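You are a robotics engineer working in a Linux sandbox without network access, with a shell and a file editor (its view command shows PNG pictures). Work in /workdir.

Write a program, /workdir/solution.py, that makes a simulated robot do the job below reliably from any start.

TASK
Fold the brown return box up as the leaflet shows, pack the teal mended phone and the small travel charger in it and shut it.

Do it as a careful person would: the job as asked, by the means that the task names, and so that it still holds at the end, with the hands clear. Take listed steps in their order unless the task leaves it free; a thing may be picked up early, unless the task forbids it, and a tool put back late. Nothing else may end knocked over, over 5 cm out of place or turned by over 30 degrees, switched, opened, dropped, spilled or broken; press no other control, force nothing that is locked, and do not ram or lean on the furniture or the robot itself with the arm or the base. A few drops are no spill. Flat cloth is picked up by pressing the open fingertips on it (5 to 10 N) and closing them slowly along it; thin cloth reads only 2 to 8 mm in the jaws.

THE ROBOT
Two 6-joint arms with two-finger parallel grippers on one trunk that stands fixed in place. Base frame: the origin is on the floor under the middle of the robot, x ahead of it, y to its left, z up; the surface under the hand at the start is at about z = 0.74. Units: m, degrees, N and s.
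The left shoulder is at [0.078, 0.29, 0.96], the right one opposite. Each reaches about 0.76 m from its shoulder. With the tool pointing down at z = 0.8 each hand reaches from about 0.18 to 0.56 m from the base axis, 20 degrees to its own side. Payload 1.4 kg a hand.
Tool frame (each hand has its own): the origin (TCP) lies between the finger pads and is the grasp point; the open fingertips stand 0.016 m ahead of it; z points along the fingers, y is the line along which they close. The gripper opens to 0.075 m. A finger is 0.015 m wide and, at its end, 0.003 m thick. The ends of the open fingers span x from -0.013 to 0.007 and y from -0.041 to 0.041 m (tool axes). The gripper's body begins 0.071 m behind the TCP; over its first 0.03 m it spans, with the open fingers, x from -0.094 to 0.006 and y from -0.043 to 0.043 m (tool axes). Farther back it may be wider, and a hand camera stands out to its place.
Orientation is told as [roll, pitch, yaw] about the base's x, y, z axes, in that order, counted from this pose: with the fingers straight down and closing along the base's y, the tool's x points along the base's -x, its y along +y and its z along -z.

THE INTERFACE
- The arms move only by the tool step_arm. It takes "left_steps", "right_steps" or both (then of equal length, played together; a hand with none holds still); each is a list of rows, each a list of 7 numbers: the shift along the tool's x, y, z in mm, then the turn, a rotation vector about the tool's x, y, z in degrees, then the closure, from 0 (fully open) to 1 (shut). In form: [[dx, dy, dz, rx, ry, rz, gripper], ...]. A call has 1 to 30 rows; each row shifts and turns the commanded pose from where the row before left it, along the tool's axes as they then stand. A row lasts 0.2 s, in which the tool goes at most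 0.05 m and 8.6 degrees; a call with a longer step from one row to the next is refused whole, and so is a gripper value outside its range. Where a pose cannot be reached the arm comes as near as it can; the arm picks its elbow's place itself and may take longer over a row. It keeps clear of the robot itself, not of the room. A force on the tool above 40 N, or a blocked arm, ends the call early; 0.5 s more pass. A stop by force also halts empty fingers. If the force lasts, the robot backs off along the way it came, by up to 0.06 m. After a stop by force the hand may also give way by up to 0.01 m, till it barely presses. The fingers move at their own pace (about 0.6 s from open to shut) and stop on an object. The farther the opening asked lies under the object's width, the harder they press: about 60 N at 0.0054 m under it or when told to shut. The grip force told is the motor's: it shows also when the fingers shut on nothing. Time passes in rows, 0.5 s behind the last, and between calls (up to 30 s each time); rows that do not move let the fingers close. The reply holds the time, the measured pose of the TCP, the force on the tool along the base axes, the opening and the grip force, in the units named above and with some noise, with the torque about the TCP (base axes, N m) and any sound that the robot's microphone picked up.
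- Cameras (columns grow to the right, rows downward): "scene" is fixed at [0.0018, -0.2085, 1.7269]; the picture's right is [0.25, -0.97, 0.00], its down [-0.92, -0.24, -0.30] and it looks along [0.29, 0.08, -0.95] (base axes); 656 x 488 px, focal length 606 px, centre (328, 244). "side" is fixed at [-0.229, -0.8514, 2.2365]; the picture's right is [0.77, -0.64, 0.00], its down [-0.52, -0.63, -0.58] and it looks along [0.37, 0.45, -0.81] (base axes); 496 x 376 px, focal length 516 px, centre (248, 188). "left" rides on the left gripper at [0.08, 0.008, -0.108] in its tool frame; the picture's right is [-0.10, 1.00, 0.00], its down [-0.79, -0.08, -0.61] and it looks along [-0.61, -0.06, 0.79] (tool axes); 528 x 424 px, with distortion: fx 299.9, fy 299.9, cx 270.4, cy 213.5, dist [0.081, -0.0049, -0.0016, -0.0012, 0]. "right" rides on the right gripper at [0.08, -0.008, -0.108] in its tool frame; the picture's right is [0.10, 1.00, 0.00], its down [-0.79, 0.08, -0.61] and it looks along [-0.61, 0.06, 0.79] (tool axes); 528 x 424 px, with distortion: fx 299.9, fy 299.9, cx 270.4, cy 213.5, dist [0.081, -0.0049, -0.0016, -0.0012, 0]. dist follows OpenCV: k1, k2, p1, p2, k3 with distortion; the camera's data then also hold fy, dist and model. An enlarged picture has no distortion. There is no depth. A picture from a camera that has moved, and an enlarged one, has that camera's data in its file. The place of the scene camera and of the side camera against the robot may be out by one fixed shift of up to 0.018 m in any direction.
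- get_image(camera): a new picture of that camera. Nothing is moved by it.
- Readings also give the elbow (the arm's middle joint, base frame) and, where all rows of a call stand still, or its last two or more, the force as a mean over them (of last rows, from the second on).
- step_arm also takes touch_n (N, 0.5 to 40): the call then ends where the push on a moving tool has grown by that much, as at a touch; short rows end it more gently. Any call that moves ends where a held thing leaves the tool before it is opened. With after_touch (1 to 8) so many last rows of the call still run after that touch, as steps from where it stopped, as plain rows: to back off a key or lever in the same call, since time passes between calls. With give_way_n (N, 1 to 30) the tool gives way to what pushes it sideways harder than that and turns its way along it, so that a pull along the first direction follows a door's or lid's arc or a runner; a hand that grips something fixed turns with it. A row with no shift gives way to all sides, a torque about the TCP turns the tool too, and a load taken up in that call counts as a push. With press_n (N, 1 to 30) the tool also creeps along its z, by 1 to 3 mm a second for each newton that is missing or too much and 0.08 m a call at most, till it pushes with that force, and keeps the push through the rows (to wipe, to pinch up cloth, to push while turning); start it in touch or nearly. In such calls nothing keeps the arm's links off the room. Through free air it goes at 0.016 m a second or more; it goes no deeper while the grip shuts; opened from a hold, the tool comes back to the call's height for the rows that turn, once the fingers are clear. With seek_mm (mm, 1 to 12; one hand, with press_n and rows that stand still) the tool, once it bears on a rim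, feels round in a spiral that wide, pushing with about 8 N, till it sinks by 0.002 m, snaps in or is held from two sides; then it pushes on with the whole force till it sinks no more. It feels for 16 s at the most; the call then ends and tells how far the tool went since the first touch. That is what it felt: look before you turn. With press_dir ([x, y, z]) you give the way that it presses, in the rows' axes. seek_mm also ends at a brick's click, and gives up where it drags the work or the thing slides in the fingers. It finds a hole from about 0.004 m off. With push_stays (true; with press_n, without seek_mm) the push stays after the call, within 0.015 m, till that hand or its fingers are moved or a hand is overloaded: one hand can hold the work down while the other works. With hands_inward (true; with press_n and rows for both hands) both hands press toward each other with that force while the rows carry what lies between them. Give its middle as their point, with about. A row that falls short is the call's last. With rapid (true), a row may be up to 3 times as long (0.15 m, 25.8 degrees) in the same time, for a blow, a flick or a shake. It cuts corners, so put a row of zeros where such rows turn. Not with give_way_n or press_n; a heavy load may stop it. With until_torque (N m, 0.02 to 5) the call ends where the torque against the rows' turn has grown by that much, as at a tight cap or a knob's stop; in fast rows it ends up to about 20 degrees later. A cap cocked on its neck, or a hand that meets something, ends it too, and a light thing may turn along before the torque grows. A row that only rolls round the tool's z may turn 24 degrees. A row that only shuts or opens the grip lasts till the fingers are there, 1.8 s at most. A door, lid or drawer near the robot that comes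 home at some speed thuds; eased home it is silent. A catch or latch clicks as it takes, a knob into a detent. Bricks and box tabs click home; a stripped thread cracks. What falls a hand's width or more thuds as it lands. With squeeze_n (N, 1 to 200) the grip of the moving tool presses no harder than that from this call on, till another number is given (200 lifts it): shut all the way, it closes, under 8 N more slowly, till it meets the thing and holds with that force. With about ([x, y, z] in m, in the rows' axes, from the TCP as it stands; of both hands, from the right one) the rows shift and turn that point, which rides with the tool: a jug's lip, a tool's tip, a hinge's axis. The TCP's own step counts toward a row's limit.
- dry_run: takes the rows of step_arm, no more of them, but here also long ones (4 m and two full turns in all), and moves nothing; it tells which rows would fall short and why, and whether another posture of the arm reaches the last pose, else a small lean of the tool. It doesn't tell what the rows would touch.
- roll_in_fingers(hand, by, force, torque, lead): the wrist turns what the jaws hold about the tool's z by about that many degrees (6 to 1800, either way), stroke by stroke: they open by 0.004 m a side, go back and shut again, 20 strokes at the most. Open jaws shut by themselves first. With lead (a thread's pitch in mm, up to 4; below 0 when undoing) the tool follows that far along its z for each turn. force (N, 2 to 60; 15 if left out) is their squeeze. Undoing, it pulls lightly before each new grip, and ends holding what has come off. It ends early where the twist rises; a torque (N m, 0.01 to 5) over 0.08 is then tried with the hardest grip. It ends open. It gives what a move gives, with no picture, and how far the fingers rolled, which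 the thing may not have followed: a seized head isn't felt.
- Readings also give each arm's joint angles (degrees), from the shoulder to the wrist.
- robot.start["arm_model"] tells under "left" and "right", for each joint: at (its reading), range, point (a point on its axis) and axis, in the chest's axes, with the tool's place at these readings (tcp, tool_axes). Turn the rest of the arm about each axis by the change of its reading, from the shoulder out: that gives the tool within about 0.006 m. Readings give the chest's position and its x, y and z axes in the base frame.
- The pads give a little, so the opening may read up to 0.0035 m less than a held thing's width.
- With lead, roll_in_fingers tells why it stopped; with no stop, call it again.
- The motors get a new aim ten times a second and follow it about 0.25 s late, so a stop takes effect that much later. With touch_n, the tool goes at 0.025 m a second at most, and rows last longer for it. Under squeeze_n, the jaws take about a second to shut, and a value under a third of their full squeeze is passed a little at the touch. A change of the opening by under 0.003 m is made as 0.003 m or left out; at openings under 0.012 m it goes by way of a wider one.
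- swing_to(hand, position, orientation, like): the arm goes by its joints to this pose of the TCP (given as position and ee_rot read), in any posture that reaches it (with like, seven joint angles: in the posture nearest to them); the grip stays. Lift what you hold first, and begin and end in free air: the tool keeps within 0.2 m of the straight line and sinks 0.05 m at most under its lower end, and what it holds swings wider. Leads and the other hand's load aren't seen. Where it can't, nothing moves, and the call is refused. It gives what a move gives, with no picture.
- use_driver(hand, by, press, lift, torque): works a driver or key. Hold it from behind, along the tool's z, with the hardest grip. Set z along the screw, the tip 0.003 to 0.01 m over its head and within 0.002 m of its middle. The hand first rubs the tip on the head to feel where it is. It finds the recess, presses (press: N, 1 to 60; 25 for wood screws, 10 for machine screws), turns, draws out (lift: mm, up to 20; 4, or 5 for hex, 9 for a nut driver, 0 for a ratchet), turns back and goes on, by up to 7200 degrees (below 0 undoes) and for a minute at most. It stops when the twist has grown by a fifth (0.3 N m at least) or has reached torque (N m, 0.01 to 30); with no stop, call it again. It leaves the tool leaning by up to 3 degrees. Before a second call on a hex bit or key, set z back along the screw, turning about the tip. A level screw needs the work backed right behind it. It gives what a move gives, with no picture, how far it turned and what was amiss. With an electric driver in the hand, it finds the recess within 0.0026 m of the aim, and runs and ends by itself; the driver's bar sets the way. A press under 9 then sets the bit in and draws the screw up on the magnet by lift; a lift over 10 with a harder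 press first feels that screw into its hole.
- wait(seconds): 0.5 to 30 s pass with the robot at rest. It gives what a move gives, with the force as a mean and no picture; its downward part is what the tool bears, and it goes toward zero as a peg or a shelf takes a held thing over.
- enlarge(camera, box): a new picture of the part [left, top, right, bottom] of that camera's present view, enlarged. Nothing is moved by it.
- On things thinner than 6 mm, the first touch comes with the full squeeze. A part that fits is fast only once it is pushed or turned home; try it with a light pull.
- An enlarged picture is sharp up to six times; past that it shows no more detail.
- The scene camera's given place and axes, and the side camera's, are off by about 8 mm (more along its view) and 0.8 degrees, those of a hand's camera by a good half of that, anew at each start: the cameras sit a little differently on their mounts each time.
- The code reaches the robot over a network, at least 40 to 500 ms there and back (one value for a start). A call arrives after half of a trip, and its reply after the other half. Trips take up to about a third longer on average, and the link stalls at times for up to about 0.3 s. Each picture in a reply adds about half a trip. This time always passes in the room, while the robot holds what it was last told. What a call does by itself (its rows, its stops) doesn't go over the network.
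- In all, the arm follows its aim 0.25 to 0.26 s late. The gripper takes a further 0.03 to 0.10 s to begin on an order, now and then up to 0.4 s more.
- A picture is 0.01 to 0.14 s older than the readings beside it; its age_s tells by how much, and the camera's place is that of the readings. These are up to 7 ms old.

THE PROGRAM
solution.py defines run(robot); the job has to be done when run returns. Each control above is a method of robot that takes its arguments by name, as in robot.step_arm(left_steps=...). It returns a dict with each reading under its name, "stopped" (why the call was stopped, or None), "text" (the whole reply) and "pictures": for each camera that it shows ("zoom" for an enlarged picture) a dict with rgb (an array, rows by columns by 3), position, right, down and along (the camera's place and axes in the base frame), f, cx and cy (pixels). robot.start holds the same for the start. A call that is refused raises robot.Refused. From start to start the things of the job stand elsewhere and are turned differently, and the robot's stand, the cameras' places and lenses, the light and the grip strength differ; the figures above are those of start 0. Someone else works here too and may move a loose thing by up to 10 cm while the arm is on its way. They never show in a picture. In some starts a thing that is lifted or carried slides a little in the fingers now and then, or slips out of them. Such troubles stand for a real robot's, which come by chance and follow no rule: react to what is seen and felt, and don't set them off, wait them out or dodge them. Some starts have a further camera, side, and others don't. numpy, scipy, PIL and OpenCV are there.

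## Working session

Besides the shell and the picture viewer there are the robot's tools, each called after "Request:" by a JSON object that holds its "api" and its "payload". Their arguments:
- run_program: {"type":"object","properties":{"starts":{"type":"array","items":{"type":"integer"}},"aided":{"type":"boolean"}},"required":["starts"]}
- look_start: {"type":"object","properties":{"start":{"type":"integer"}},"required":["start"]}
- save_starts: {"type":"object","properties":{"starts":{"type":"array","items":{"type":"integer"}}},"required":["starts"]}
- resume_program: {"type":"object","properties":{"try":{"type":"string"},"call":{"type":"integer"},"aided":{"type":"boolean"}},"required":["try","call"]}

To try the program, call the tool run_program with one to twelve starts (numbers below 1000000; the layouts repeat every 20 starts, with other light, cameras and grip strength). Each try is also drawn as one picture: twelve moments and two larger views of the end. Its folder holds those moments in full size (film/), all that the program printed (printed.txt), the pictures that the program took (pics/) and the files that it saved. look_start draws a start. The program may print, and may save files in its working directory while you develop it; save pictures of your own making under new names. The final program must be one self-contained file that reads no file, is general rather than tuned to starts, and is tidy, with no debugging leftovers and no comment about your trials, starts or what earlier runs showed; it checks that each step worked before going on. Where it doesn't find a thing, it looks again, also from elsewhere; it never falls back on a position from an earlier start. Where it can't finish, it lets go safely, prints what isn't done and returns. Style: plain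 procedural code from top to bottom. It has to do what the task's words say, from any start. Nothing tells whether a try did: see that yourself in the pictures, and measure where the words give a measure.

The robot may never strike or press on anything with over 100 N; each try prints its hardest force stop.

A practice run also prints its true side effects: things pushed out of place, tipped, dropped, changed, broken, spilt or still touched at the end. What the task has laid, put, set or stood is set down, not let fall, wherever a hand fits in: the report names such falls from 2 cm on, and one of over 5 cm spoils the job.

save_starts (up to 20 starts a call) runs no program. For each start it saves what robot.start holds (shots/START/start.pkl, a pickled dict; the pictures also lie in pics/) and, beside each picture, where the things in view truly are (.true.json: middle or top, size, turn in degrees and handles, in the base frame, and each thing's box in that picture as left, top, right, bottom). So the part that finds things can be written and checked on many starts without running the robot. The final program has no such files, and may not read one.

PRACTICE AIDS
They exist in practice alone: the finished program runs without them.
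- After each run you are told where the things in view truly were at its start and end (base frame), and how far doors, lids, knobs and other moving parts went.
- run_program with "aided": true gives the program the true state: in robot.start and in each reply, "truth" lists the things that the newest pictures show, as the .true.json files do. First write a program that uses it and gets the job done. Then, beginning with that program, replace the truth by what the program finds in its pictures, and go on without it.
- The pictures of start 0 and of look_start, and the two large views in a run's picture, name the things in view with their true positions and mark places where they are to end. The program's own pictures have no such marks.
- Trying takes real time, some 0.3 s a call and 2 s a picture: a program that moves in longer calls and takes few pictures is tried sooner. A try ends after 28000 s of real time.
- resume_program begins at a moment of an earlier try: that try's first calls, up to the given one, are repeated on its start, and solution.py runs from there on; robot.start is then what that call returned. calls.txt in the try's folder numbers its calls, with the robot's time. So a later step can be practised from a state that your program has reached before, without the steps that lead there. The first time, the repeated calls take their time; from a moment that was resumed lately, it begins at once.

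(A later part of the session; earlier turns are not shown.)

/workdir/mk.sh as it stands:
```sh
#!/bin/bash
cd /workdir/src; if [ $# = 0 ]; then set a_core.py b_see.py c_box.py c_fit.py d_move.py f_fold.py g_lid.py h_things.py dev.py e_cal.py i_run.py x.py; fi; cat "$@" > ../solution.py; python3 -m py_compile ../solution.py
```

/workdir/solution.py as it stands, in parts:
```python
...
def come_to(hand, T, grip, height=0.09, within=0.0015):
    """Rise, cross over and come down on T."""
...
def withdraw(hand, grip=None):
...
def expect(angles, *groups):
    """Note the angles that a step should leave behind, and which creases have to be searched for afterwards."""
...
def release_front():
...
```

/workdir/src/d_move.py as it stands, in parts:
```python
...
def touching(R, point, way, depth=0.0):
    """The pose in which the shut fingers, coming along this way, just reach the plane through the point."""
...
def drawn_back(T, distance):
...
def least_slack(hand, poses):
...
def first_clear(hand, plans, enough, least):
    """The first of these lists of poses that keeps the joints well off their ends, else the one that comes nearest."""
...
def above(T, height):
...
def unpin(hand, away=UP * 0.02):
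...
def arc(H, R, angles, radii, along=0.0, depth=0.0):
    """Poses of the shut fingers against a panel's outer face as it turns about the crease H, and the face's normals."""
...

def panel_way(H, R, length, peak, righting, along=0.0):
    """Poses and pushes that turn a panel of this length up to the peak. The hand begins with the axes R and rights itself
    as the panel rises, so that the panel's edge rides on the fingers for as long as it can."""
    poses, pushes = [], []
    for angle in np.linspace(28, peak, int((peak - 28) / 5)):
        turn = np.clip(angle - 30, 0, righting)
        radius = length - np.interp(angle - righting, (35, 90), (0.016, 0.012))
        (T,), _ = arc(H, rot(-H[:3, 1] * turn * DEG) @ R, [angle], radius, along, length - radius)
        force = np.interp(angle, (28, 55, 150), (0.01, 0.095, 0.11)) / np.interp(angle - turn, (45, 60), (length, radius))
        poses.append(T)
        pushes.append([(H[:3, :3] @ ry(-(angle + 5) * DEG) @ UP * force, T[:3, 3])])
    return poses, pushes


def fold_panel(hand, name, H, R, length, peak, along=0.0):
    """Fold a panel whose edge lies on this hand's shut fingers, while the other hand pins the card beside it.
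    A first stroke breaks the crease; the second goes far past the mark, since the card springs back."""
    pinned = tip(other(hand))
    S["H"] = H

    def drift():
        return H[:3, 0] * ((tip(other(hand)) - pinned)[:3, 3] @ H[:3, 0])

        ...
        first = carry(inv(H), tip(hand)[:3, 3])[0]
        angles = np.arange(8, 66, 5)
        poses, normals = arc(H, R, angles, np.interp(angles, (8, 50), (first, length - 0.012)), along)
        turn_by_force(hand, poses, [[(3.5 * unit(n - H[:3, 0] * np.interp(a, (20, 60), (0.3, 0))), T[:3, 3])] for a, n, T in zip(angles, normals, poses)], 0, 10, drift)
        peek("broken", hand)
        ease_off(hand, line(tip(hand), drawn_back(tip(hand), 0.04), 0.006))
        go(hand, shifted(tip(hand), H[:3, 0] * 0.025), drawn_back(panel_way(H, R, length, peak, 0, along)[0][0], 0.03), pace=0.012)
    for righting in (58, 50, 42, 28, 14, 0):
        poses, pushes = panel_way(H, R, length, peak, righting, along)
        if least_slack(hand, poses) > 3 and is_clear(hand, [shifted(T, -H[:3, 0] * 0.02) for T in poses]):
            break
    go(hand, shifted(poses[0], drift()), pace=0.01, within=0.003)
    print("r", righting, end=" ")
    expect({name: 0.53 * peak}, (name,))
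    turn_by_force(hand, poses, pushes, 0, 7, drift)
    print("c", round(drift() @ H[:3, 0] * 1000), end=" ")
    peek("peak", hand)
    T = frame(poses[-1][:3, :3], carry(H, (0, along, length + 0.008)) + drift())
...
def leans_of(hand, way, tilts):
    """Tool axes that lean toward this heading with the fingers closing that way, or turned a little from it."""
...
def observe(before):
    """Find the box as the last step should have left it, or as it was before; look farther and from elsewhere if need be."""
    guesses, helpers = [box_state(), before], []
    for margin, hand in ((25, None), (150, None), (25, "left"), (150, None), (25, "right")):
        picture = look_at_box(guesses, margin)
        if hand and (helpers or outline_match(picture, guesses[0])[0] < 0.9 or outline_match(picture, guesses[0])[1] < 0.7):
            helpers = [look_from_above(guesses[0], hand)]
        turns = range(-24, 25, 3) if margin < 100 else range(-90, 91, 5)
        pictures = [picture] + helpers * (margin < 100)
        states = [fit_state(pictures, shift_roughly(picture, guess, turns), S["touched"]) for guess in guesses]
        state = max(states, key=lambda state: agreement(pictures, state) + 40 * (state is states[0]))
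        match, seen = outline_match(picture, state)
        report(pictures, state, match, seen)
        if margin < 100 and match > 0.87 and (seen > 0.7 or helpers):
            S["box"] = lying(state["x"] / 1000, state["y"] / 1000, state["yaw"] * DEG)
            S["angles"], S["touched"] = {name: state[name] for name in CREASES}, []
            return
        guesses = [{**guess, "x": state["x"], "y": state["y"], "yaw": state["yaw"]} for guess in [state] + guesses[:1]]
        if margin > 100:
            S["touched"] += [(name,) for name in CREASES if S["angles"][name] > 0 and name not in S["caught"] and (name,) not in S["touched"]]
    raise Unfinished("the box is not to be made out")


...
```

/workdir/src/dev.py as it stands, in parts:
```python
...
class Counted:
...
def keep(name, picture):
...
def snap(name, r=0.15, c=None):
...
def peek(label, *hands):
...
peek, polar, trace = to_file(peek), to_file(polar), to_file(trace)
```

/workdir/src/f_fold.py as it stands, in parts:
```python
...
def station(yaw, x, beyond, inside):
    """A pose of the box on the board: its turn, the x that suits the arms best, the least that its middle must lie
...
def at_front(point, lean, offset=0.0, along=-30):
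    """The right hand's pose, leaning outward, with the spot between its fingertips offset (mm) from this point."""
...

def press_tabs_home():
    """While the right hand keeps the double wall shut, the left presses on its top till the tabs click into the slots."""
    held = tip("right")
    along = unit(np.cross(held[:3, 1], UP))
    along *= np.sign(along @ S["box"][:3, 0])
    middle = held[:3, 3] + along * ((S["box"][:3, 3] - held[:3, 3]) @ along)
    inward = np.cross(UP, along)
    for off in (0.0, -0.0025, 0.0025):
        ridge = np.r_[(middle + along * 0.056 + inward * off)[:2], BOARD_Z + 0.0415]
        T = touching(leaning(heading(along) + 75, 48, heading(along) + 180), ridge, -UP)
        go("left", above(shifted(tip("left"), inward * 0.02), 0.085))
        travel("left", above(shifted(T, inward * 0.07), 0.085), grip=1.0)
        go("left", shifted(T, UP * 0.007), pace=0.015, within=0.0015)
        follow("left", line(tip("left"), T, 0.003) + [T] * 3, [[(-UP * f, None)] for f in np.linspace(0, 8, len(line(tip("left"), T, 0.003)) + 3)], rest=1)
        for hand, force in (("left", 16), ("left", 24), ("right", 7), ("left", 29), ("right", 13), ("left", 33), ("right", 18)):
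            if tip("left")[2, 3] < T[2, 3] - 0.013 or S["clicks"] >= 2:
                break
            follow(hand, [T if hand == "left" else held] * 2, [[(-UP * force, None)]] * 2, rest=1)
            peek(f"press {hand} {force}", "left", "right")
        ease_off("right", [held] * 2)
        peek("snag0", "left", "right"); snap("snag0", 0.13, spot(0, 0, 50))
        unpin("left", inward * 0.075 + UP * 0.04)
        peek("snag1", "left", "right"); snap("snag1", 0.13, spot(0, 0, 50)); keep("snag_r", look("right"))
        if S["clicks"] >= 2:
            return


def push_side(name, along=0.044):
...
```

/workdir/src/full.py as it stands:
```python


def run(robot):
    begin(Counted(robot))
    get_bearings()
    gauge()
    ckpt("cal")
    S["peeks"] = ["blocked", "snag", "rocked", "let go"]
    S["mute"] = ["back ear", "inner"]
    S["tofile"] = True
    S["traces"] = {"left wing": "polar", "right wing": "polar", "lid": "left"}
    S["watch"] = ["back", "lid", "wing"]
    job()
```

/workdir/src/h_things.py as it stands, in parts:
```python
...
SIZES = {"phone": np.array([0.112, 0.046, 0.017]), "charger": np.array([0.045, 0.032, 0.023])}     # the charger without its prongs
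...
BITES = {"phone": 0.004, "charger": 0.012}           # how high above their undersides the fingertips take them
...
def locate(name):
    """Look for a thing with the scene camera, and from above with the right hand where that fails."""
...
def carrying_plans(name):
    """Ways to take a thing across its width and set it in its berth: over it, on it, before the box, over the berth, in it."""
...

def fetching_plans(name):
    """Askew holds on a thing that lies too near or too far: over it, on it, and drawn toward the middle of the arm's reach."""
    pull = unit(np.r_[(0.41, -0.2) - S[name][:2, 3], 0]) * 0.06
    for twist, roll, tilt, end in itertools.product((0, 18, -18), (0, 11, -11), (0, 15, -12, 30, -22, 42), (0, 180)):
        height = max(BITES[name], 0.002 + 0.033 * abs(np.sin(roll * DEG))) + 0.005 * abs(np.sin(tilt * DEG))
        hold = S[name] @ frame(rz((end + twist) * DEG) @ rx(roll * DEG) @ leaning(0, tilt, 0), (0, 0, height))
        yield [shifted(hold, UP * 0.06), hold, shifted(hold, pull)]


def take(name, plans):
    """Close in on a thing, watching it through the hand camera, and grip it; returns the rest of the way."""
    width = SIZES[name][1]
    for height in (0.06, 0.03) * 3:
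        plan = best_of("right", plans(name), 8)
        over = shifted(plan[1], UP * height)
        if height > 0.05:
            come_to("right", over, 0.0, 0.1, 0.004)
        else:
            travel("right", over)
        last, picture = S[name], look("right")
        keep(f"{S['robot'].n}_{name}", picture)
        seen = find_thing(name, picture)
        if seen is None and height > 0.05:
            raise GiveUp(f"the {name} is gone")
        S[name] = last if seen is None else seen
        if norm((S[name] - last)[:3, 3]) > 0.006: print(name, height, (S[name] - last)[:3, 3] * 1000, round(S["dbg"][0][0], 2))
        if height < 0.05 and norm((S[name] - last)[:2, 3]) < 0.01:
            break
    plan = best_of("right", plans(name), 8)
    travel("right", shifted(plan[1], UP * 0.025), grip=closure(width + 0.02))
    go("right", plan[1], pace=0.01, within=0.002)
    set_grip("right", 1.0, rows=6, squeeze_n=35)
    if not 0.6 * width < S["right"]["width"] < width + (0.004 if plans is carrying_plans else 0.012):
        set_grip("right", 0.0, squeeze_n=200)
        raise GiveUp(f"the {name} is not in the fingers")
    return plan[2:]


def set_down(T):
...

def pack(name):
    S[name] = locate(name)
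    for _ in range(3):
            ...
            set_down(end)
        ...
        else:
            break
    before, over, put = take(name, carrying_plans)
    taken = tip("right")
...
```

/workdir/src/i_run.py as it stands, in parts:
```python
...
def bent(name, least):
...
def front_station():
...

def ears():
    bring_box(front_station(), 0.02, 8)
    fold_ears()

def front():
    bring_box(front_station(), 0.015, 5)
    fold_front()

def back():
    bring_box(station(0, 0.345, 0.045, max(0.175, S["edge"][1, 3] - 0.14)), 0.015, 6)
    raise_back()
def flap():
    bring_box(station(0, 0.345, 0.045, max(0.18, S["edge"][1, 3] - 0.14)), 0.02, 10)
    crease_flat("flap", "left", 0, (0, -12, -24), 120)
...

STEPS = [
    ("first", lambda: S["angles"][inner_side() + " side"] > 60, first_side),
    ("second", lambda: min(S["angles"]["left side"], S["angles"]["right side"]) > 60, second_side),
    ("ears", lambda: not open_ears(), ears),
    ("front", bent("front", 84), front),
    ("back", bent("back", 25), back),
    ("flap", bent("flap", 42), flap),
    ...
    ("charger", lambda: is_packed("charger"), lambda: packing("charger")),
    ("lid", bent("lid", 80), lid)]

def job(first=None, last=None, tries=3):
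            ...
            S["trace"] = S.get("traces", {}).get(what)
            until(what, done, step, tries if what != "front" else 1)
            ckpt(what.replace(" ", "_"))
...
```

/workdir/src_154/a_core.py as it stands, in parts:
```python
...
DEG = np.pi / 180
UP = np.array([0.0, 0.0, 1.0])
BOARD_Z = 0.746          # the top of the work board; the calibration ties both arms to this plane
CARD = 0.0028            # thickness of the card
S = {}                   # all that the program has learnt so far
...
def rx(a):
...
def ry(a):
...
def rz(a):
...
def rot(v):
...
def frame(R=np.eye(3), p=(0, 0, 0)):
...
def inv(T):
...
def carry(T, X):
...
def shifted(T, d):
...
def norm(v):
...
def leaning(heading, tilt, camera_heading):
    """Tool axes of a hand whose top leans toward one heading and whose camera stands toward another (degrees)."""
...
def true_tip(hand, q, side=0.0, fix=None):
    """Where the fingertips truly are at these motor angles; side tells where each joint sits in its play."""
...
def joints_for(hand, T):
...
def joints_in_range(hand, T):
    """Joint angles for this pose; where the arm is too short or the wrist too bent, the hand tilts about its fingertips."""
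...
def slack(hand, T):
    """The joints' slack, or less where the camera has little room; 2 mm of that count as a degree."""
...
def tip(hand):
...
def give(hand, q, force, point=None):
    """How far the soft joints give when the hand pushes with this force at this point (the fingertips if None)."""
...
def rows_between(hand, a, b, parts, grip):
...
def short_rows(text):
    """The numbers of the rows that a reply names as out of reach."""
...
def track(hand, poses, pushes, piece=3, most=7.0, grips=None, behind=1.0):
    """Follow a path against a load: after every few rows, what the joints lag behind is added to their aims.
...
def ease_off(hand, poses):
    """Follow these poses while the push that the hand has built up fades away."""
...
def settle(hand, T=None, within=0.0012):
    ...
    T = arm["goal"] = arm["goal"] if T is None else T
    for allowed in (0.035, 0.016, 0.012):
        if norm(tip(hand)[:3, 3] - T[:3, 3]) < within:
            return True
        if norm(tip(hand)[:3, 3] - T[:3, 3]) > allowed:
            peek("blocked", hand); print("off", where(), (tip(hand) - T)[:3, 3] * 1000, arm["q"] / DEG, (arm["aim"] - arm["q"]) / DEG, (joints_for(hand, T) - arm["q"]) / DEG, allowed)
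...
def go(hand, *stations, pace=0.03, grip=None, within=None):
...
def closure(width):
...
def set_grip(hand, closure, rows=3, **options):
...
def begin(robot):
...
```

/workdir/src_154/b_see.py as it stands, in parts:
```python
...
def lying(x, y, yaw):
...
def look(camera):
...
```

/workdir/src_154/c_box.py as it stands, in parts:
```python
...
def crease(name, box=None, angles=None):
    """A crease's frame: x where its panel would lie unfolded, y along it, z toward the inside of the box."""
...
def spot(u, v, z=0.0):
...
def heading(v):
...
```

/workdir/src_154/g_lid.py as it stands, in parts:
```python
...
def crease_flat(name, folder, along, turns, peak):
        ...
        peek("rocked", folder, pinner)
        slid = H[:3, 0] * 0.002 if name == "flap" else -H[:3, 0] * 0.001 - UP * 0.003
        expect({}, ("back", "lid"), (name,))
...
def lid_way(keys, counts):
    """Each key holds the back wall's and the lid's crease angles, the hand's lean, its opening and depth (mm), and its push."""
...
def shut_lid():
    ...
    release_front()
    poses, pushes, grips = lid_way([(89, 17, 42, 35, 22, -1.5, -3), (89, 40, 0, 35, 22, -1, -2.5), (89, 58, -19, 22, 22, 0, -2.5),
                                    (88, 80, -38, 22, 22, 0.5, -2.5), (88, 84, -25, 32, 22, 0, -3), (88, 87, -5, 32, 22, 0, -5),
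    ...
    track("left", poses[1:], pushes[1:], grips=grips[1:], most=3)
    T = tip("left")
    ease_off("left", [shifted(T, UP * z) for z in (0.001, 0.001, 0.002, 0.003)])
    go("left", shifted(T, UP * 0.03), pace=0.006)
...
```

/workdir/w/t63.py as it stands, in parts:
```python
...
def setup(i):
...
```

```bash
cd /workdir; cat > src/x.py <<'E'


def run(robot):
    begin(Counted(robot))
    for x, y, aside in ((0.426, 0.18, 22.5), (0.38, 0.174, 15), (0.385, 0.09, 15)):
        S["box"] = frame(p=(x, y, BOARD_Z + CARD / 2)); S["aside"] = aside
        held = at_front((-55, 4), 0)
        qr = joints_for("right", held)
        print(x, y, aside, qr / DEG)
        along, inward = np.array([1.0, 0, 0]), np.array([0, 1.0, 0])
        for way, tilt, cam in [(w, t, c) for w in (60, 75, 90, 105) for t in (48, 56) for c in (90, 105, 75)]:
            T = touching(leaning(way, tilt, way + cam), spot(56, -55, 40), -UP)
            q = joints_for("left", T)
            s = f"{way} {tilt} {cam} sl {slack('left', T):.0f}"
            for force, fr in ((0, 0), (30, 0), (30, 13)):
                P = true_tip("left", q + give("left", q, -UP * force))
                poses = [shifted(P, inward * 0.07), shifted(P, inward * 0.07)] + [shifted(P, -along * d) for d in np.arange(-0.03, 0.05, 0.005)]
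                way_ = list(np.linspace(S["left"]["aim"], joints_in_range("left", above(shifted(poses[0], inward * 0.05), 0.16)), 7)) + [joints_for("left", P) for P in poses]
                rows = [rows_between("left", a, b, 1, 1.0)[0] for a, b in zip(way_, way_[1:])]
                wr = list(np.linspace(S["right"]["aim"], qr + give("right", qr, -UP * fr), 7))
                rr = [rows_between("right", a, b, 1, 0.9)[0] for a, b in zip(wr, wr[1:])]
                rr += [[0] * 6 + [0.9]] * (len(rows) - len(rr))
                text = S["robot"].dry_run(left_steps=rows, right_steps=rr)["text"]
                bad = [r for r in short_rows(text) if r > 8]
                s += f" | {(min(bad) - 9) * 5 - 30 if bad else 99} " + ("a" if "other arm" in text else "")
            print(s, end="\n" if cam == 75 else "    ")
E
./mk.sh
```

```text
(no output)
```

Request:
{"api": "run_program", "payload": {"starts": [0]}}

```text
start 0: the program ran to its end; ended at 67 s after 216 calls; force stops 0; side effects: none; picture: runs/159_start0/film.png
truly, at the start (base frame, m): brown return box middle [0.461, 0.104, 0.747], turned 41.0 degrees; teal mended phone middle [0.468, -0.189, 0.754], turned 89.0 degrees; brown return box inside top [0.46, 0.105, 0.749], turned 41.0 degrees; small travel charger middle [0.251, -0.179, 0.757], turned -36.0 degrees; brown return box left lid wing middle [0.287, 0.165, 0.747], turned to 0.0 degrees (shut 90.0, open 0.0); brown return box left back ear middle [0.332, 0.099, 0.747], turned to 0.0 degrees (shut 90.0, open 0.0); brown return box lid middle [0.358, 0.223, 0.747], turned to -0.0 degrees (shut 90.0, open 0.0); brown return box back wall middle [0.408, 0.165, 0.747], turned to -0.0 degrees (shut 90.0, open 0.0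); brown return box lid flap middle [0.311, 0.277, 0.747], turned to -0.0 degrees (shut 90.0, open 0.0); brown return box left side middle [0.384, 0.037, 0.747], turned to -0.0 degrees (shut 90.0, open 0.0); brown return box right lid wing middle [0.425, 0.284, 0.747], turned to 0.0 degrees (shut 90.0, open 0.0); brown return box right back ear middle [0.484, 0.23, 0.747], turned to 0.0 degrees (shut 90.0, open 0.0); brown return box left front ear middle [0.438, -0.025, 0.747], turned to -0.0 degrees (shut 90.0, open 0.0); brown return box right side middle [0.537, 0.17, 0.747], turned to 0.0 degrees (shut 90.0, open 0.0); brown return box front wall middle [0.514, 0.042, 0.747], turned to -0.0 degrees (shut 90.0, open 0.0); brown return box wall top middle [0.529, 0.025, 0.747], turned to 0.0 degrees (shut 90.0, open 0.0)
truly, at the end (base frame, m): brown return box middle [0.461, 0.104, 0.747], turned 41.0 degrees; teal mended phone middle [0.468, -0.189, 0.754], turned 89.0 degrees; brown return box inside top [0.46, 0.105, 0.749], turned 41.0 degrees; small travel charger middle [0.251, -0.179, 0.757], turned -36.0 degrees; brown return box left lid wing middle [0.287, 0.165, 0.747], turned to 0.0 degrees (shut 90.0, open 0.0); brown return box left back ear middle [0.332, 0.099, 0.747], turned to 0.0 degrees (shut 90.0, open 0.0); brown return box lid middle [0.358, 0.223, 0.747], turned to -0.0 degrees (shut 90.0, open 0.0); brown return box back wall middle [0.408, 0.165, 0.747], turned to -0.0 degrees (shut 90.0, open 0.0); brown return box lid flap middle [0.311, 0.277, 0.747], turned to -0.0 degrees (shut 90.0, open 0.0); brown return box left side middle [0.384, 0.037, 0.747], turned to -0.0 degrees (shut 90.0, open 0.0); brown return box right lid wing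 middle [0.425, 0.284, 0.747], turned to 0.0 degrees (shut 90.0, open 0.0); brown return box right back ear middle [0.484, 0.23, 0.747], turned to 0.0 degrees (shut 90.0, open 0.0); brown return box left front ear middle [0.438, -0.025, 0.747], turned to -0.0 degrees (shut 90.0, open 0.0); brown return box front wall middle [0.514, 0.042, 0.747], turned to -0.0 degrees (shut 90.0, open 0.0); brown return box right side middle [0.537, 0.17, 0.747], turned to 0.0 degrees (shut 90.0, open 0.0); brown return box wall top middle [0.529, 0.025, 0.747], turned to 0.0 degrees (shut 90.0, open 0.0)
truly, parts that move: brown return box left lid wing turns from 90 (shut) to 0 (open) degrees: 0 at the start, 0 to 0 on the way, 0 at the end; brown return box left back ear turns from 90 (shut) to 0 (open) degrees: 0 at the start, 0 to 0 on the way, 0 at the end; brown return box lid turns from 90 (shut) to 0 (open) degrees: -0 at the start, -0 to -0 on the way, -0 at the end; brown return box back wall turns from 90 (shut) to 0 (open) degrees: -0 at the start, -0 to -0 on the way, -0 at the end; brown return box lid flap turns from 90 (shut) to 0 (open) degrees: -0 at the start, -0 to -0 on the way, -0 at the end; brown return box left side turns from 90 (shut) to 0 (open) degrees: -0 at the start, -0 to -0 on the way, -0 at the end; brown return box right lid wing turns from 90 (shut) to 0 (open) degrees: 0 at the start, 0 to 0 on the way, 0 at the end; brown return box right back ear turns from 90 (shut) to 0 (open) degrees: 0 at the start, 0 to 0 on the way, 0 at the end
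 -30  | -30 a | -5 a
75 48 90 sl 14 | 99  | -30 a | 99     75 48 105 sl 14 | -30 a | -30 a | 99     75 48 75 sl 15 | 99  | -30 a | 99 
75 56 90 sl 7 | -30  | -30 a | 99     75 56 105 sl 7 | -25  | -30 a | 99     75 56 75 sl 9 | 99  | -30 a | 99 
90 48 90 sl 36 | 99  | 99  | 99     90 48 105 sl 36 | 99  | 99  | 99     90 48 75 sl 36 | 99  | 99  | 99 
90 56 90 sl 28 | 99  | 99  | 99     90 56 105 sl 28 | 99  | 99  | 99     90 56 75 sl 28 | 99  | 99  | 99 
105 48 90 sl 39 | 99  | 99  | 99     105 48 105 sl 39 | 99  | 99  | 99     105 48 75 sl 40 | 99  | 99  | 99 
105 56 90 sl 32 | 99  | 99  | 99     105 56 105 sl 31 | 99  | 99  | 99     105 56 75 sl 32 | 99  | 99  | 99 
0.38 0.174 15 [55.8 62.9 57.7 51.4 11.5 55. ]
60 48 90 sl 3 | -30  | -30 a | 99     60 48 105 sl 2 | -30  | -30 a | 99     60 48 75 sl 4 | -30  | -30 a | 99 
60 56 90 sl -10 | -30  | -30 a | -30 a    60 56 105 sl -11 | -30  | -30 a | -30 a    60 56 75 sl -7 | -30  | -30 a | -30 a
75 48 90 sl 29 | 99  | 99  | 99     75 48 105 sl 29 | 99  | 99  | 99     75 48 75 sl 30 | 99  | 99  | 99 
75 56 90 sl 25 | 99  | 99  | 99     75 56 105 sl 24 | 99  | 99  | 99     75 56 75 sl 25 | 99  | 99  | 99 
90 48 90 sl 36 | 99  | 99  | 99     90 48 105 sl 36 | 99  | 99  | 99     90 48 75 sl 36 | 99  | 99  | 99 
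90 56 90 sl 28 | 99  | 99  | 99     90 56 105 sl 28 | 99  | 99  | 99     90 56 75 sl 28 | 99  | 99  | 99 
105 48 90 sl 40 | 99  | 99  | 99     105 48 105 sl 40 | 99  | 99  | 99     105 48 75 sl 40 | 99  | 10 a | 99 
105 56 90 sl 32 | 99  | 99  | 99     105 56 105 sl 32 | 99  | 99  | 99     105 56 75 sl 33 | 99  | 99  | 99 
0.385 0.09 15 [49.1 47.7 87.2 35.8 10.5 48.3]
60 48 90 sl 4 | 99  | 0  | 99     60 48 105 sl 3 | 99  | 0  | 99     60 48 75 sl 6 | 99  | -20 a | 99 
60 56 90 sl -8 | -30  | 5 a | 99     60 56 105 sl -8 | -30  | 99  | 99     60 56 75 sl -9 | -30  | 10  | 99 
75 48 90 sl 36 | 99  | 99  | 99     75 48 105 sl 36 | 99  | 99  | 99     75 48 75 sl 36 | 99  | 99  | 99 
75 56 90 sl 28 | 99  | 99  | 99     75 56 105 sl 28 | 99  | 99  | 99     75 56 75 sl 28 | 99  | 99  | 99 
90 48 90 sl 38 | 99  | 99  | 99     90 48 105 sl 38 | 99  | 99  | 99     90 48 75 sl 39 | 99  | 99  | 99 
90 56 90 sl 31 | 99  | 99  | 99     90 56 105 sl 30 | 99  | 99  | 99     90 56 75 sl 31 | 99  | 99  | 99 
105 48 90 sl 45 | 99  | 99  | 99     105 48 105 sl 45 | 99  | 99  | 99     105 48 75 sl 45 | 99  | 99  | 99 
105 56 90 sl 38 | 99  | 99  | 99     105 56 105 sl 38 | 99  | 99  | 99     105 56 75 sl 39 | 99  | 99  | 99
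```

```bash
cd /workdir; cat > w/t68.py <<'E'
import sys; sys.path.insert(0, "/workdir/w")
from t63 import *
def st(yaw,x,beyond,inside): return station(yaw,x,beyond,inside)
for i in (7,19,11,8,17,2,0,10,16):
    setup(i)
    S["angles"].update(back=42)
    for yaw in (0,8,15):
        S["box"]=st(yaw,0.345,0.045,max(0.18,S["edge"][1,3]-0.14))
        H=crease("flap",angles={**S["angles"],"back":0,"lid":0}); out=heading(H[:3,0])
        s=f"{i:2d} {np.int32(S['box'][:2,3]*1000)} yaw {yaw} "
        for off in (12,0,-12,-24):
            s+=f"| {off}:"
            for cam in (95,80,65):
                R=leaning(out+off,50,out+off+cam)
                under=touching(R,carry(H,(0.011,0,-CARD/2)),-UP)
                P=[shifted(drawn_back(under,0.03),H[:3,0]*0.01),under]+panel_way(H,R,0.0315,120,22,0)[0]
                s+=f"{least_slack('left',P):4.0f}"
        panels=[crease("back")@frame(ry(-a*DEG)) for a in np.linspace(56,0,16)]
        s+=" pin"+"".join(f"{least_slack('right',[touching(R,carry(P,(0.102,0,CARD/2)),-P[:3,2]) for P in panels]):4.0f}" for R in leans_of("right",out+180,(31,36)))
        print(s)
E
python3 w/t68.py
```

```text
 7 [419 120] yaw 0 | 12:  22  23  24| 0:   5   6   7| -12: -12 -10  -8| -24: -28 -29 -30 pin  -8  -8  -8  -8  -8  -8  -8  -8
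 7 [419 120] yaw 8 | 12:  36  35  35| 0:  21  21  22| -12:   7   8   9| -24:  -6  -4  -3 pin  -8  -8  -8  -8  -8  -8  -8  -1
 7 [419 120] yaw 15 | 12:  23  20  20| 0:  31  30  31| -12:  19  20  20| -24:   8   8   9 pin  -8  -8  -8  -8  -8  -8  -8   8
19 [392 140] yaw 0 | 12:  20  20  21| 0:   5   6   7| -12:  -9  -7  -6| -24: -29 -21 -18 pin  -8  -8  -8  -8  -8  -8  -8  -8
19 [392 140] yaw 8 | 12:  28  26  27| 0:  19  19  20| -12:   7   7   8| -24:  -4  -3  -2 pin  -8  -8  -8  -8  -8  -8  -8  -8
19 [392 140] yaw 15 | 12:  10   7   7| 0:  18  17  18| -12:  17  18  18| -24:   8   8   9 pin  -8  -8  -8  -8  -8  -8  -8   6
11 [385 126] yaw 0 | 12:  24  24  25| 0:  10  10  11| -12:  -3  -2  -1| -24: -16 -14 -12 pin  -8  -8  -8  -8  -8  -8  -8  15
11 [385 126] yaw 8 | 12:  24  22  23| 0:  22  23  23| -12:  11  11  12| -24:   1   1   2 pin  -8  -8  -8  -8  -8  -8  -8  20
11 [385 126] yaw 15 | 12:   6   3   3| 0:  14  13  14| -12:  21  21  21| -24:  11  12  12 pin  -8  -8  -8   2  -8  -8  -8  24
 8 [373  31] yaw 0 | 12:  35  34  34| 0:  32  32  32| -12:  18  18  19| -24:   5   6   7 pin  31  45  -8  33  40  43  10  33
 8 [373  31] yaw 8 | 12:  18  16  17| 0:  28  27  30| -12:  31  31  31| -24:  19  19  20 pin  31  37  -8  32  39  36   4  30
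 8 [373  31] yaw 15 | 12:  -0  -3  -3| 0:   8   7   8| -12:  18  18  21| -24:  29  30  30 pin  31  30  -8  24  38  30  -6  23
17 [367  54] yaw 0 | 12:  35  35  35| 0:  27  28  28| -12:  14  15  15| -24:   3   4   5 pin  21  40  -8  31  32  40  -8  31
17 [367  54] yaw 8 | 12:  15  13  14| 0:  25  24  27| -12:  27  27  27| -24:  16  16  17 pin  21  34  -8  29  31  33  -8  27
17 [367  54] yaw 15 | 12:  -3  -6  -6| 0:   5   4   5| -12:  15  15  18| -24:  26  27  27 pin  21  27  -8  21  30  27  -8  20
 2 [345 140] yaw 0 | 12:  23  24  24| 0:  12  12  13| -12:   2   3   3| -24:  -7  -6  -5 pin  -8  -8  -8  -0  -8   8  -8  24
 2 [345 140] yaw 8 | 12:   4   2   3| 0:  14  13  16| -12:  13  13  13| -24:   5   5   6 pin  -8  -8  -8   9  -8  10  -8  16
 2 [345 140] yaw 15 | 12: -14 -17 -17| 0:  -6  -7  -6| -12:   4   4   7| -24:  13  14  14 pin  -8  -8  -8  10  -8  11  -8   9
 0 [345   4] yaw 0 | 12:  27  26  28| 0:  36  35  35| -12:  27  27  27| -24:  15  15  16 pin  37  31  34  27  37  29  40  25
 0 [345   4] yaw 8 | 12:   4   2   3| 0:  14  13  16| -12:  25  26  29| -24:  28  28  28 pin  31  23  33  18  32  22  38  16
 0 [345   4] yaw 15 | 12: -14 -17 -17| 0:  -6  -7  -6| -12:   4   4   7| -24:  15  16  20 pin  26  16  31  10  27  16  35   9
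10 [345 140] yaw 0 | 12:  23  24  24| 0:  12  12  13| -12:   2   3   3| -24:  -7  -6  -5 pin  -8  -8  -8  -0  -8   8  -8  24
10 [345 140] yaw 8 | 12:   4   2   3| 0:  14  13  16| -12:  13  13  13| -24:   5   5   6 pin  -8  -8  -8   9  -8  10  -8  16
10 [345 140] yaw 15 | 12: -14 -17 -17| 0:  -6  -7  -6| -12:   4   4   7| -24:  13  14  14 pin  -8  -8  -8  10  -8  11  -8   9
16 [345 -24] yaw 0 | 12:  27  26  28| 0:  35  34  34| -12:  32  32  33| -24:  19  19  20 pin  37  31  43  27  37  29  48  25
16 [345 -24] yaw 8 | 12:   4   2   3| 0:  14  13  16| -12:  25  26  29| -24:  33  33  33 pin  31  23  39  18  32  22  43  16
16 [345 -24] yaw 15 | 12: -14 -17 -17| 0:  -6  -7  -6| -12:   4   4   7| -24:  15  16  20 pin  26  16  34  10  27  16  37   9
```

```bash
cd /workdir; cp -r src src_158; ls w/*.py | grep -v "/t[0-9]" | tr '\n' ' '; cat > w/ed.py <<'E'
def sub(name, *pairs):
    p = "/workdir/src/" + name
    s = open(p).read()
    for old, new in pairs:
        assert s.count(old) == 1, (name, s.count(old), old)
        s = s.replace(old, new)
    open(p, "w").write(s)


def cut(name, start, end, new):
    p = "/workdir/src/" + name
    s = open(p).read()
    assert s.count(start) == 1, (name, s.count(start), start)
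    i = s.index(start)
    j = s.index(end, i + 1) if end else len(s)
    open(p, "w").write(s[:i] + new + s[j:])
E
cat > w/e160.py <<'E'
from ed import *
sub("a_core.py",
 ("""    for allowed in (0.035, 0.016, 0.012):
        if norm(tip(hand)[:3, 3] - T[:3, 3]) < within:
            return True
        if norm(tip(hand)[:3, 3] - T[:3, 3]) > allowed:""",
  """    for allowed in (0.035, 0.018, 0.012):
        off = (tip(hand) - T)[:3, 3]
        if norm(off) < within:
            return True
        if norm(np.r_[off[:2], max(off[2], 0.4 * off[2])]) > allowed:"""))
cut("d_move.py", "def panel_way(", "def fold_panel(", '''def panel_way(H, R, length, peak, righting, along=0.0, rest=41):
    """Poses and pushes that turn a panel of this length from its rest up to the peak. The hand begins with the axes R and
    rights itself as the panel rises, so that the panel's edge rides on the fingers for as long as it can. Once the tips take
    over, they also bear down, so as not to slide off the edge."""
    poses, pushes = [], []
    for angle in np.linspace(rest - 8, peak, int((peak - rest + 8) / 5)):
        turn = np.clip(angle - 30, 0, righting)
        radius = length - np.interp(angle - righting, (35, 90), (0.0135, 0.012))
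        (T,), _ = arc(H, rot(-H[:3, 1] * turn * DEG) @ R, [angle], radius, along, length - radius)
        torque = np.interp(angle, (rest - 8, 1.6 * rest, 150), (0.01, 0.095, 0.11))
        ahead = np.interp(angle, (max(righting + 45, 85), max(righting + 60, 105), 140, 170), (5, 18, 18, 0))
        poses.append(T)
        pushes.append([(H[:3, :3] @ ry(-(angle + ahead) * DEG) @ UP * torque / np.interp(angle - turn, (45, 60), (length, radius)), T[:3, 3])])
    return poses, pushes


''')
sub("d_move.py",
 ("        poses, pushes = panel_way(H, R, length, peak, righting, along)\n",
  "        poses, pushes = panel_way(H, R, length, peak, righting, along, np.clip(S[\"angles\"][name], 41, 80))\n"))
sub("f_fold.py",
 ("leaning(heading(along) + 75, 48, heading(along) + 180)", "leaning(heading(along) + 89, 48, heading(along) + 170)"),
 ("""        ease_off("right", [held] * 2)
        peek("snag0", "left", "right"); snap("snag0", 0.13, spot(0, 0, 50))
        unpin("left", inward * 0.075 + UP * 0.04)
        peek("snag1", "left", "right"); snap("snag1", 0.13, spot(0, 0, 50)); keep("snag_r", look("right"))
""", """        peek("snag0", "left", "right")
        ease_off("left", [tip("left")] * 4)
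        set_grip("left", closure(0.006))
        go("left", shifted(tip("left"), UP * 0.012), shifted(tip("left"), inward * 0.075 + UP * 0.04), pace=0.01)
        ease_off("right", [held] * 2)
        peek("snag1", "left", "right")
"""))
sub("g_lid.py",
 ("""H[:3, 0] * 0.002 if name == "flap" else -H[:3, 0] * 0.001 - UP * 0.003""", """H[:3, 0] * 0.002 - UP * 0.0015 * (name != "flap")"""))
cut("g_lid.py", "    poses, pushes, grips = lid_way([(89, 17, 42, 35, 22, -1.5, -3), (89, 40", "    T = tip(\"left\")\n    ease_off", '''    upright, seated, tucked = (89, 17, 42, 35, 22, -1.5, -3), (77, 79, -24, 35, 22, 1.5, -1.5), (80, 88, -36, 24, 22, 1, -2)
    for keys, counts in (([upright, (89, 40, 0, 35, 22, -1, -2.5), (88, 60, -14, 35, 22, 0, -2), seated], (9, 6, 6)),
                         ([seated, (77, 79, -24, 24, 22, 1.5, -1.5), tucked], (3, 6)),
                         ([tucked, (82, 88, -10, 27, 22, 0, -3), (86, 89, 8, 28, 22, 0, -5), (90, 90, 12, 28, 22, -1, -8),
                           (90, 90, 12, 28, 22, -1, -14)], (6, 3, 3, 3))):
        poses, pushes, grips = lid_way(keys, counts)
        track("left", poses[1:], pushes[1:], grips=grips[1:], most=3)
''')
cut("h_things.py", "def fetching_plans(", "def take(", '''def free_spot(name):
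    """The nearest place on the board that is well within the right hand's reach, off the box's way and away from the other thing."""
    others = [S[thing][:2, 3] for thing in SIZES if thing != name and thing in S]
    spots = itertools.product(np.linspace(max(0.3, S["near"] + 0.05), 0.45, 6), np.linspace(-0.14, max(-0.26, S["edge"][1, 3] - 0.52), 5))
    return min(map(np.array, spots), key=lambda p: norm(p - S[name][:2, 3]) + sum(9 * max(0, 0.12 - norm(p - q)) for q in others))


def shifting_plans(name):
    """Holds, askew if need be, on a thing that lies in the way or out of reach: over it, on it, and on a free spot."""
    shift = np.r_[free_spot(name) - S[name][:2, 3], 0]
    for twist, roll, tilt, end in itertools.product((0, 18, -18), (0, 11, -11), (0, 15, -12, 30, -22, 42), (0, 180)):
        height = max(BITES[name], 0.002 + 0.033 * abs(np.sin(roll * DEG))) + 0.005 * abs(np.sin(tilt * DEG))
        hold = S[name] @ frame(rz((end + twist) * DEG) @ rx(roll * DEG) @ leaning(0, tilt, 0), (0, 0, height))
        yield [shifted(hold, UP * 0.06), hold, shifted(hold, shift)]


''')
cut("h_things.py", "def pack(", "    before, over, put", '''def shift_thing(name):
    end, = take(name, shifting_plans)
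    go("right", shifted(tip("right"), UP * 0.028), shifted(end, UP * 0.028), pace=0.015, within=0.003)
    go("right", shifted(end, UP * 0.005), pace=0.01)
    set_down(end)
    S[name] = locate(name)


def pack(name):
    S[name] = locate(name)
    for _ in range(3):
        if first_clear("right", carrying_plans(name), 8, 2) is None:
            shift_thing(name)
        else:
            break
''')
sub("i_run.py",
 ("""def ears():
    bring_box""", """def in_the_way():
    \"\"\"The loose things that lie where the right hand has to come under the box's front.\"\"\"
    places = {name: carry(inv(front_station()), S[name][:3, 3]) for name in SIZES if name in S}
    return [name for name, (u, v, _) in places.items() if u < 0.06 and v > -0.26]


def make_room():
    for name in SIZES:
        S[name] = locate(name)
    for name in in_the_way():
        shift_thing(name)


def ears():
    bring_box"""),
 ("""max(0.175, S["edge"][1, 3] - 0.14)""", """max(0.175, S["edge"][1, 3] - 0.09)"""),
 ("""max(0.18, S["edge"][1, 3] - 0.14)""", """max(0.18, S["edge"][1, 3] - 0.09)"""),
 ("""STEPS = [
""", """STEPS = [
    ("room", lambda: "charger" in S and not in_the_way(), make_room),
"""),
 ("""bent("lid", 80)""", """lambda: S["angles"]["back"] + S["angles"]["lid"] > 173"""),
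 ("""tries if what != "front" else 1""", "tries"))
sub("d_move.py", ("""            S["box"] = lying(state["x"] / 1000, state["y"] / 1000, state["yaw"] * DEG)""", """            S["box"] = lying(state["x"] / 1000, state["y"] / 1000, state["yaw"] * DEG)"""))
E
cd w && python3 e160.py && cd .. && cp src/full.py src/x.py && ./mk.sh && grep -n "def look_closely" -A22 src/b_see.py && cat src/e_cal.py
```

```text
w/base.py w/crop.py w/e1.py w/e2.py w/feat.py w/geo.py w/kin.py w/lay.py w/lib.py w/logs.py w/mont.py w/off.py w/rect.py w/sol_a.py w/sub.py 71:def look_closely(points):
72-    """An enlarged part of the scene camera's view that holds these points."""
73-    view = S["scene"]
74-    spots = project(view, points)
75-    middle, half = (spots.max(0) + spots.min(0)) / 2, (spots.max(0) - spots.min(0)) / 2 + 8
76-    size = np.array(view["rgb"].shape[1::-1])
77-    half = size * np.clip((half / size).max(), 1 / 12, 0.5)
78-    middle = np.clip(middle, half, size - half)
79-    box = [int(v) for v in (*(middle - half), *(middle + half))]
80-    picture = dict(S["robot"].enlarge(camera="scene", box=box)["pictures"]["zoom"])
81-    picture["pose"] = camera_frame(picture) @ nudge(S.get("scene_fix", np.zeros(6)))
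82-    picture["hidden"] = robot_mask(picture)
83-    return picture
84-
85-
86-def corners(xs, ys, zs):
87-    return np.array([(x, y, z) for x in xs for y in ys for z in zs]) / 1000
88-
89-
90-BODY = [corners((-80, 75), (-130, 130), (1480,)), corners((-90, 170), (-450, 450), (860,))]     # the robot's head and shelf
91-
92-
93-def hand_shapes(width):


# ---------------------------------------------------------------- getting one's bearings

# Views of the blank for a hand camera: the hand's pitch, roll and turn (degrees), and the distance.
SURVEY = [(5, 0, 0, .36), (0, 0, 60, .3), (25, 25, 50, .26), (30, 0, 0, .2), (25, -25, -50, .26), (0, 0, -60, .28), (0, 0, 0, .22)]


def look_at_blank():
    return look_closely(carry(S["box"], np.c_[OUTLINE * 1.1, 0 * OUTLINE[:, 0]]))


def find_blank():
    for _ in range(3):
        S["scene"] = look("scene")
        _, S["box"] = search_blank(S["scene"])
        S["spells"].append(S["box"])
        if use_view(look_at_blank()):
            return calibrate()
        S["spells"].pop()
    raise Unfinished("the flat box is not to be seen")


def blank_has_stayed():
    fit = fit_blank(look_at_blank(), S["box"])
    if fit is None:
        return False
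    moved = inv(S["scene_views"][-1]["seen"]) @ fit[0]
    shift = S["scene_views"][-1]["pose"][:3, :3] @ (fit[0] - S["scene_views"][-1]["seen"])[:3, 3]
    sight = unit(S["box"][:3, 3] - S["scene"]["pose"][:3, 3])
    return norm(np.cross(shift, sight)) < 0.002 and abs(yaw_of(moved)) < 1 * DEG


def survey(hand):
    middle = carry(S["box"], (0, 0.02, 0))
    way = np.arctan2(*(middle - ARM_FOOT[hand])[1::-1])
    for i, (pitch, roll, turn, distance) in enumerate(SURVEY):
        turns = (rz(way) @ ry(-(pitch + more) * DEG) @ rx(roll * DEG) @ POINT_DOWN @ rz(turn * DEG) for more in range(0, 40, 5))
        T = next((T for T in (viewpoint(hand, middle, R, distance) for R in turns) if slack(hand, T) > 3), None)
        if T is not None:
            a, b = S[hand]["aim"], joints_for(hand, T)
            send({hand: list(np.linspace(a, b, int(np.abs(b - a).max() / (6 * DEG)) + 2)[1:]) + [b] * 2})
            if use_view(look(hand)) and len(S[hand]["views"]) == 1:
                calibrate()
    go(hand, shifted(tip(hand), UP * 0.08), park(hand))


def get_bearings():
    """Find the blank and the board's edge, and calibrate both arms on views of the blank."""
    S.update(spells=[], scene_views=[], errors=np.zeros(42), angles=dict.fromkeys(CREASES, 0.0), touched=[], caught=set())
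    for hand in HANDS:
        swing(hand, park(hand))
    find_blank()
    for hand in HANDS:
        for _ in range(3):
            S[hand]["views"] = []
            survey(hand)
            if blank_has_stayed() and len(S[hand]["views"]) > 3:
                break
            print("   again", hand, len(S[hand]["views"]))
            S[hand]["views"] = []
            find_blank()
        else:
            raise Unfinished(f"the {hand} hand's camera does not show the box")
    r = calibrate()
    S["calibrated"] = True
    S["edge"], S["near"] = find_board(S["scene"])
    if S["edge"] is None:
        S["edge"], S["near"] = find_board(look_closely(corners((250, 750), (-100, 400), (1000 * BOARD_Z,))))
    if S["edge"] is None:
        raise Unfinished("the board's edge is not to be seen")
    print("cal", round(np.sqrt((r ** 2).mean()), 2), round(np.abs(r).max(), 1), [(len(S[h]["views"]), len(S[h]["apexes"])) for h in HANDS], "edge", S["edge"][1, 3].round(3), round(yaw_of(S["edge"]) / DEG), S["near"].__round__(3))
```

```bash
cd /workdir; cat > w/e160b.py <<'E'
from ed import *
cut("f_fold.py", "    press_tabs_home()\n    locked", None, '''    lock_front()


def lock_front():
    press_tabs_home()
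    S["angles"].update(LOCKED)
    if S["clicks"]:
        S["caught"], S["touched"] = set(LOCKED), []
    withdraw("left")
    release_front()


def press_front_again():
    """Take the double wall between the right hand's fingers once more, and press its tabs home."""
    expect({}, ("front",))
    if not S["clicks"]:
        come_to("right", at_front((-56.5, 8), 0), closure(0.03))
        set_grip("right", 1.0, rows=6, squeeze_n=20)
    lock_front()
''')
sub("f_fold.py",
 ("def press_tabs_home():", 'LOCKED = {"front": 90, "top": 89, "inner": 91, "left side": 89, "right side": 89, "left front ear": 90, "right front ear": 90}\n\n\ndef press_tabs_home():'),
 ("""    for off in (0.0, -0.0025, 0.0025):
""", """    for off in (0.0, -0.0025, 0.0025):
        if S["clicks"]:
            return
"""),
 ("""        if S["clicks"] >= 2:
            return
""", ""),
 ("""    if not S["clicks"]:
        come_to("right", at_front((-56.5, 8), 0), closure(0.03))
        set_grip("right", 1.0, rows=6, squeeze_n=20)
""", """    come_to("right", at_front((-56.5, 8), 0), closure(0.03))
    set_grip("right", 1.0, rows=6, squeeze_n=20)
"""))
sub("i_run.py",
 ("""    ("back", bent""", """    ("tabs", lambda: "front" in S["caught"], press_front_again),
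    ("back", bent"""),
 ("""def front():
""", """def front():
    make_room()
"""))
E
cd w && python3 e160b.py && cd .. && ./mk.sh && python3 -m pyflakes solution.py 2>/dev/null | head; sed -n '/^def press_tabs_home/,/^def push_side/p' src/f_fold.py | head -12
```

```text
def press_tabs_home():
    """While the right hand keeps the double wall shut, the left presses on its top till the tabs click into the slots."""
    held = tip("right")
    along = unit(np.cross(held[:3, 1], UP))
    along *= np.sign(along @ S["box"][:3, 0])
    middle = held[:3, 3] + along * ((S["box"][:3, 3] - held[:3, 3]) @ along)
    inward = np.cross(UP, along)
    for off in (0.0, -0.0025, 0.0025):
        if S["clicks"]:
            return
        ridge = np.r_[(middle + along * 0.056 + inward * off)[:2], BOARD_Z + 0.0415]
        T = touching(leaning(heading(along) + 89, 48, heading(along) + 170), ridge, -UP)
```

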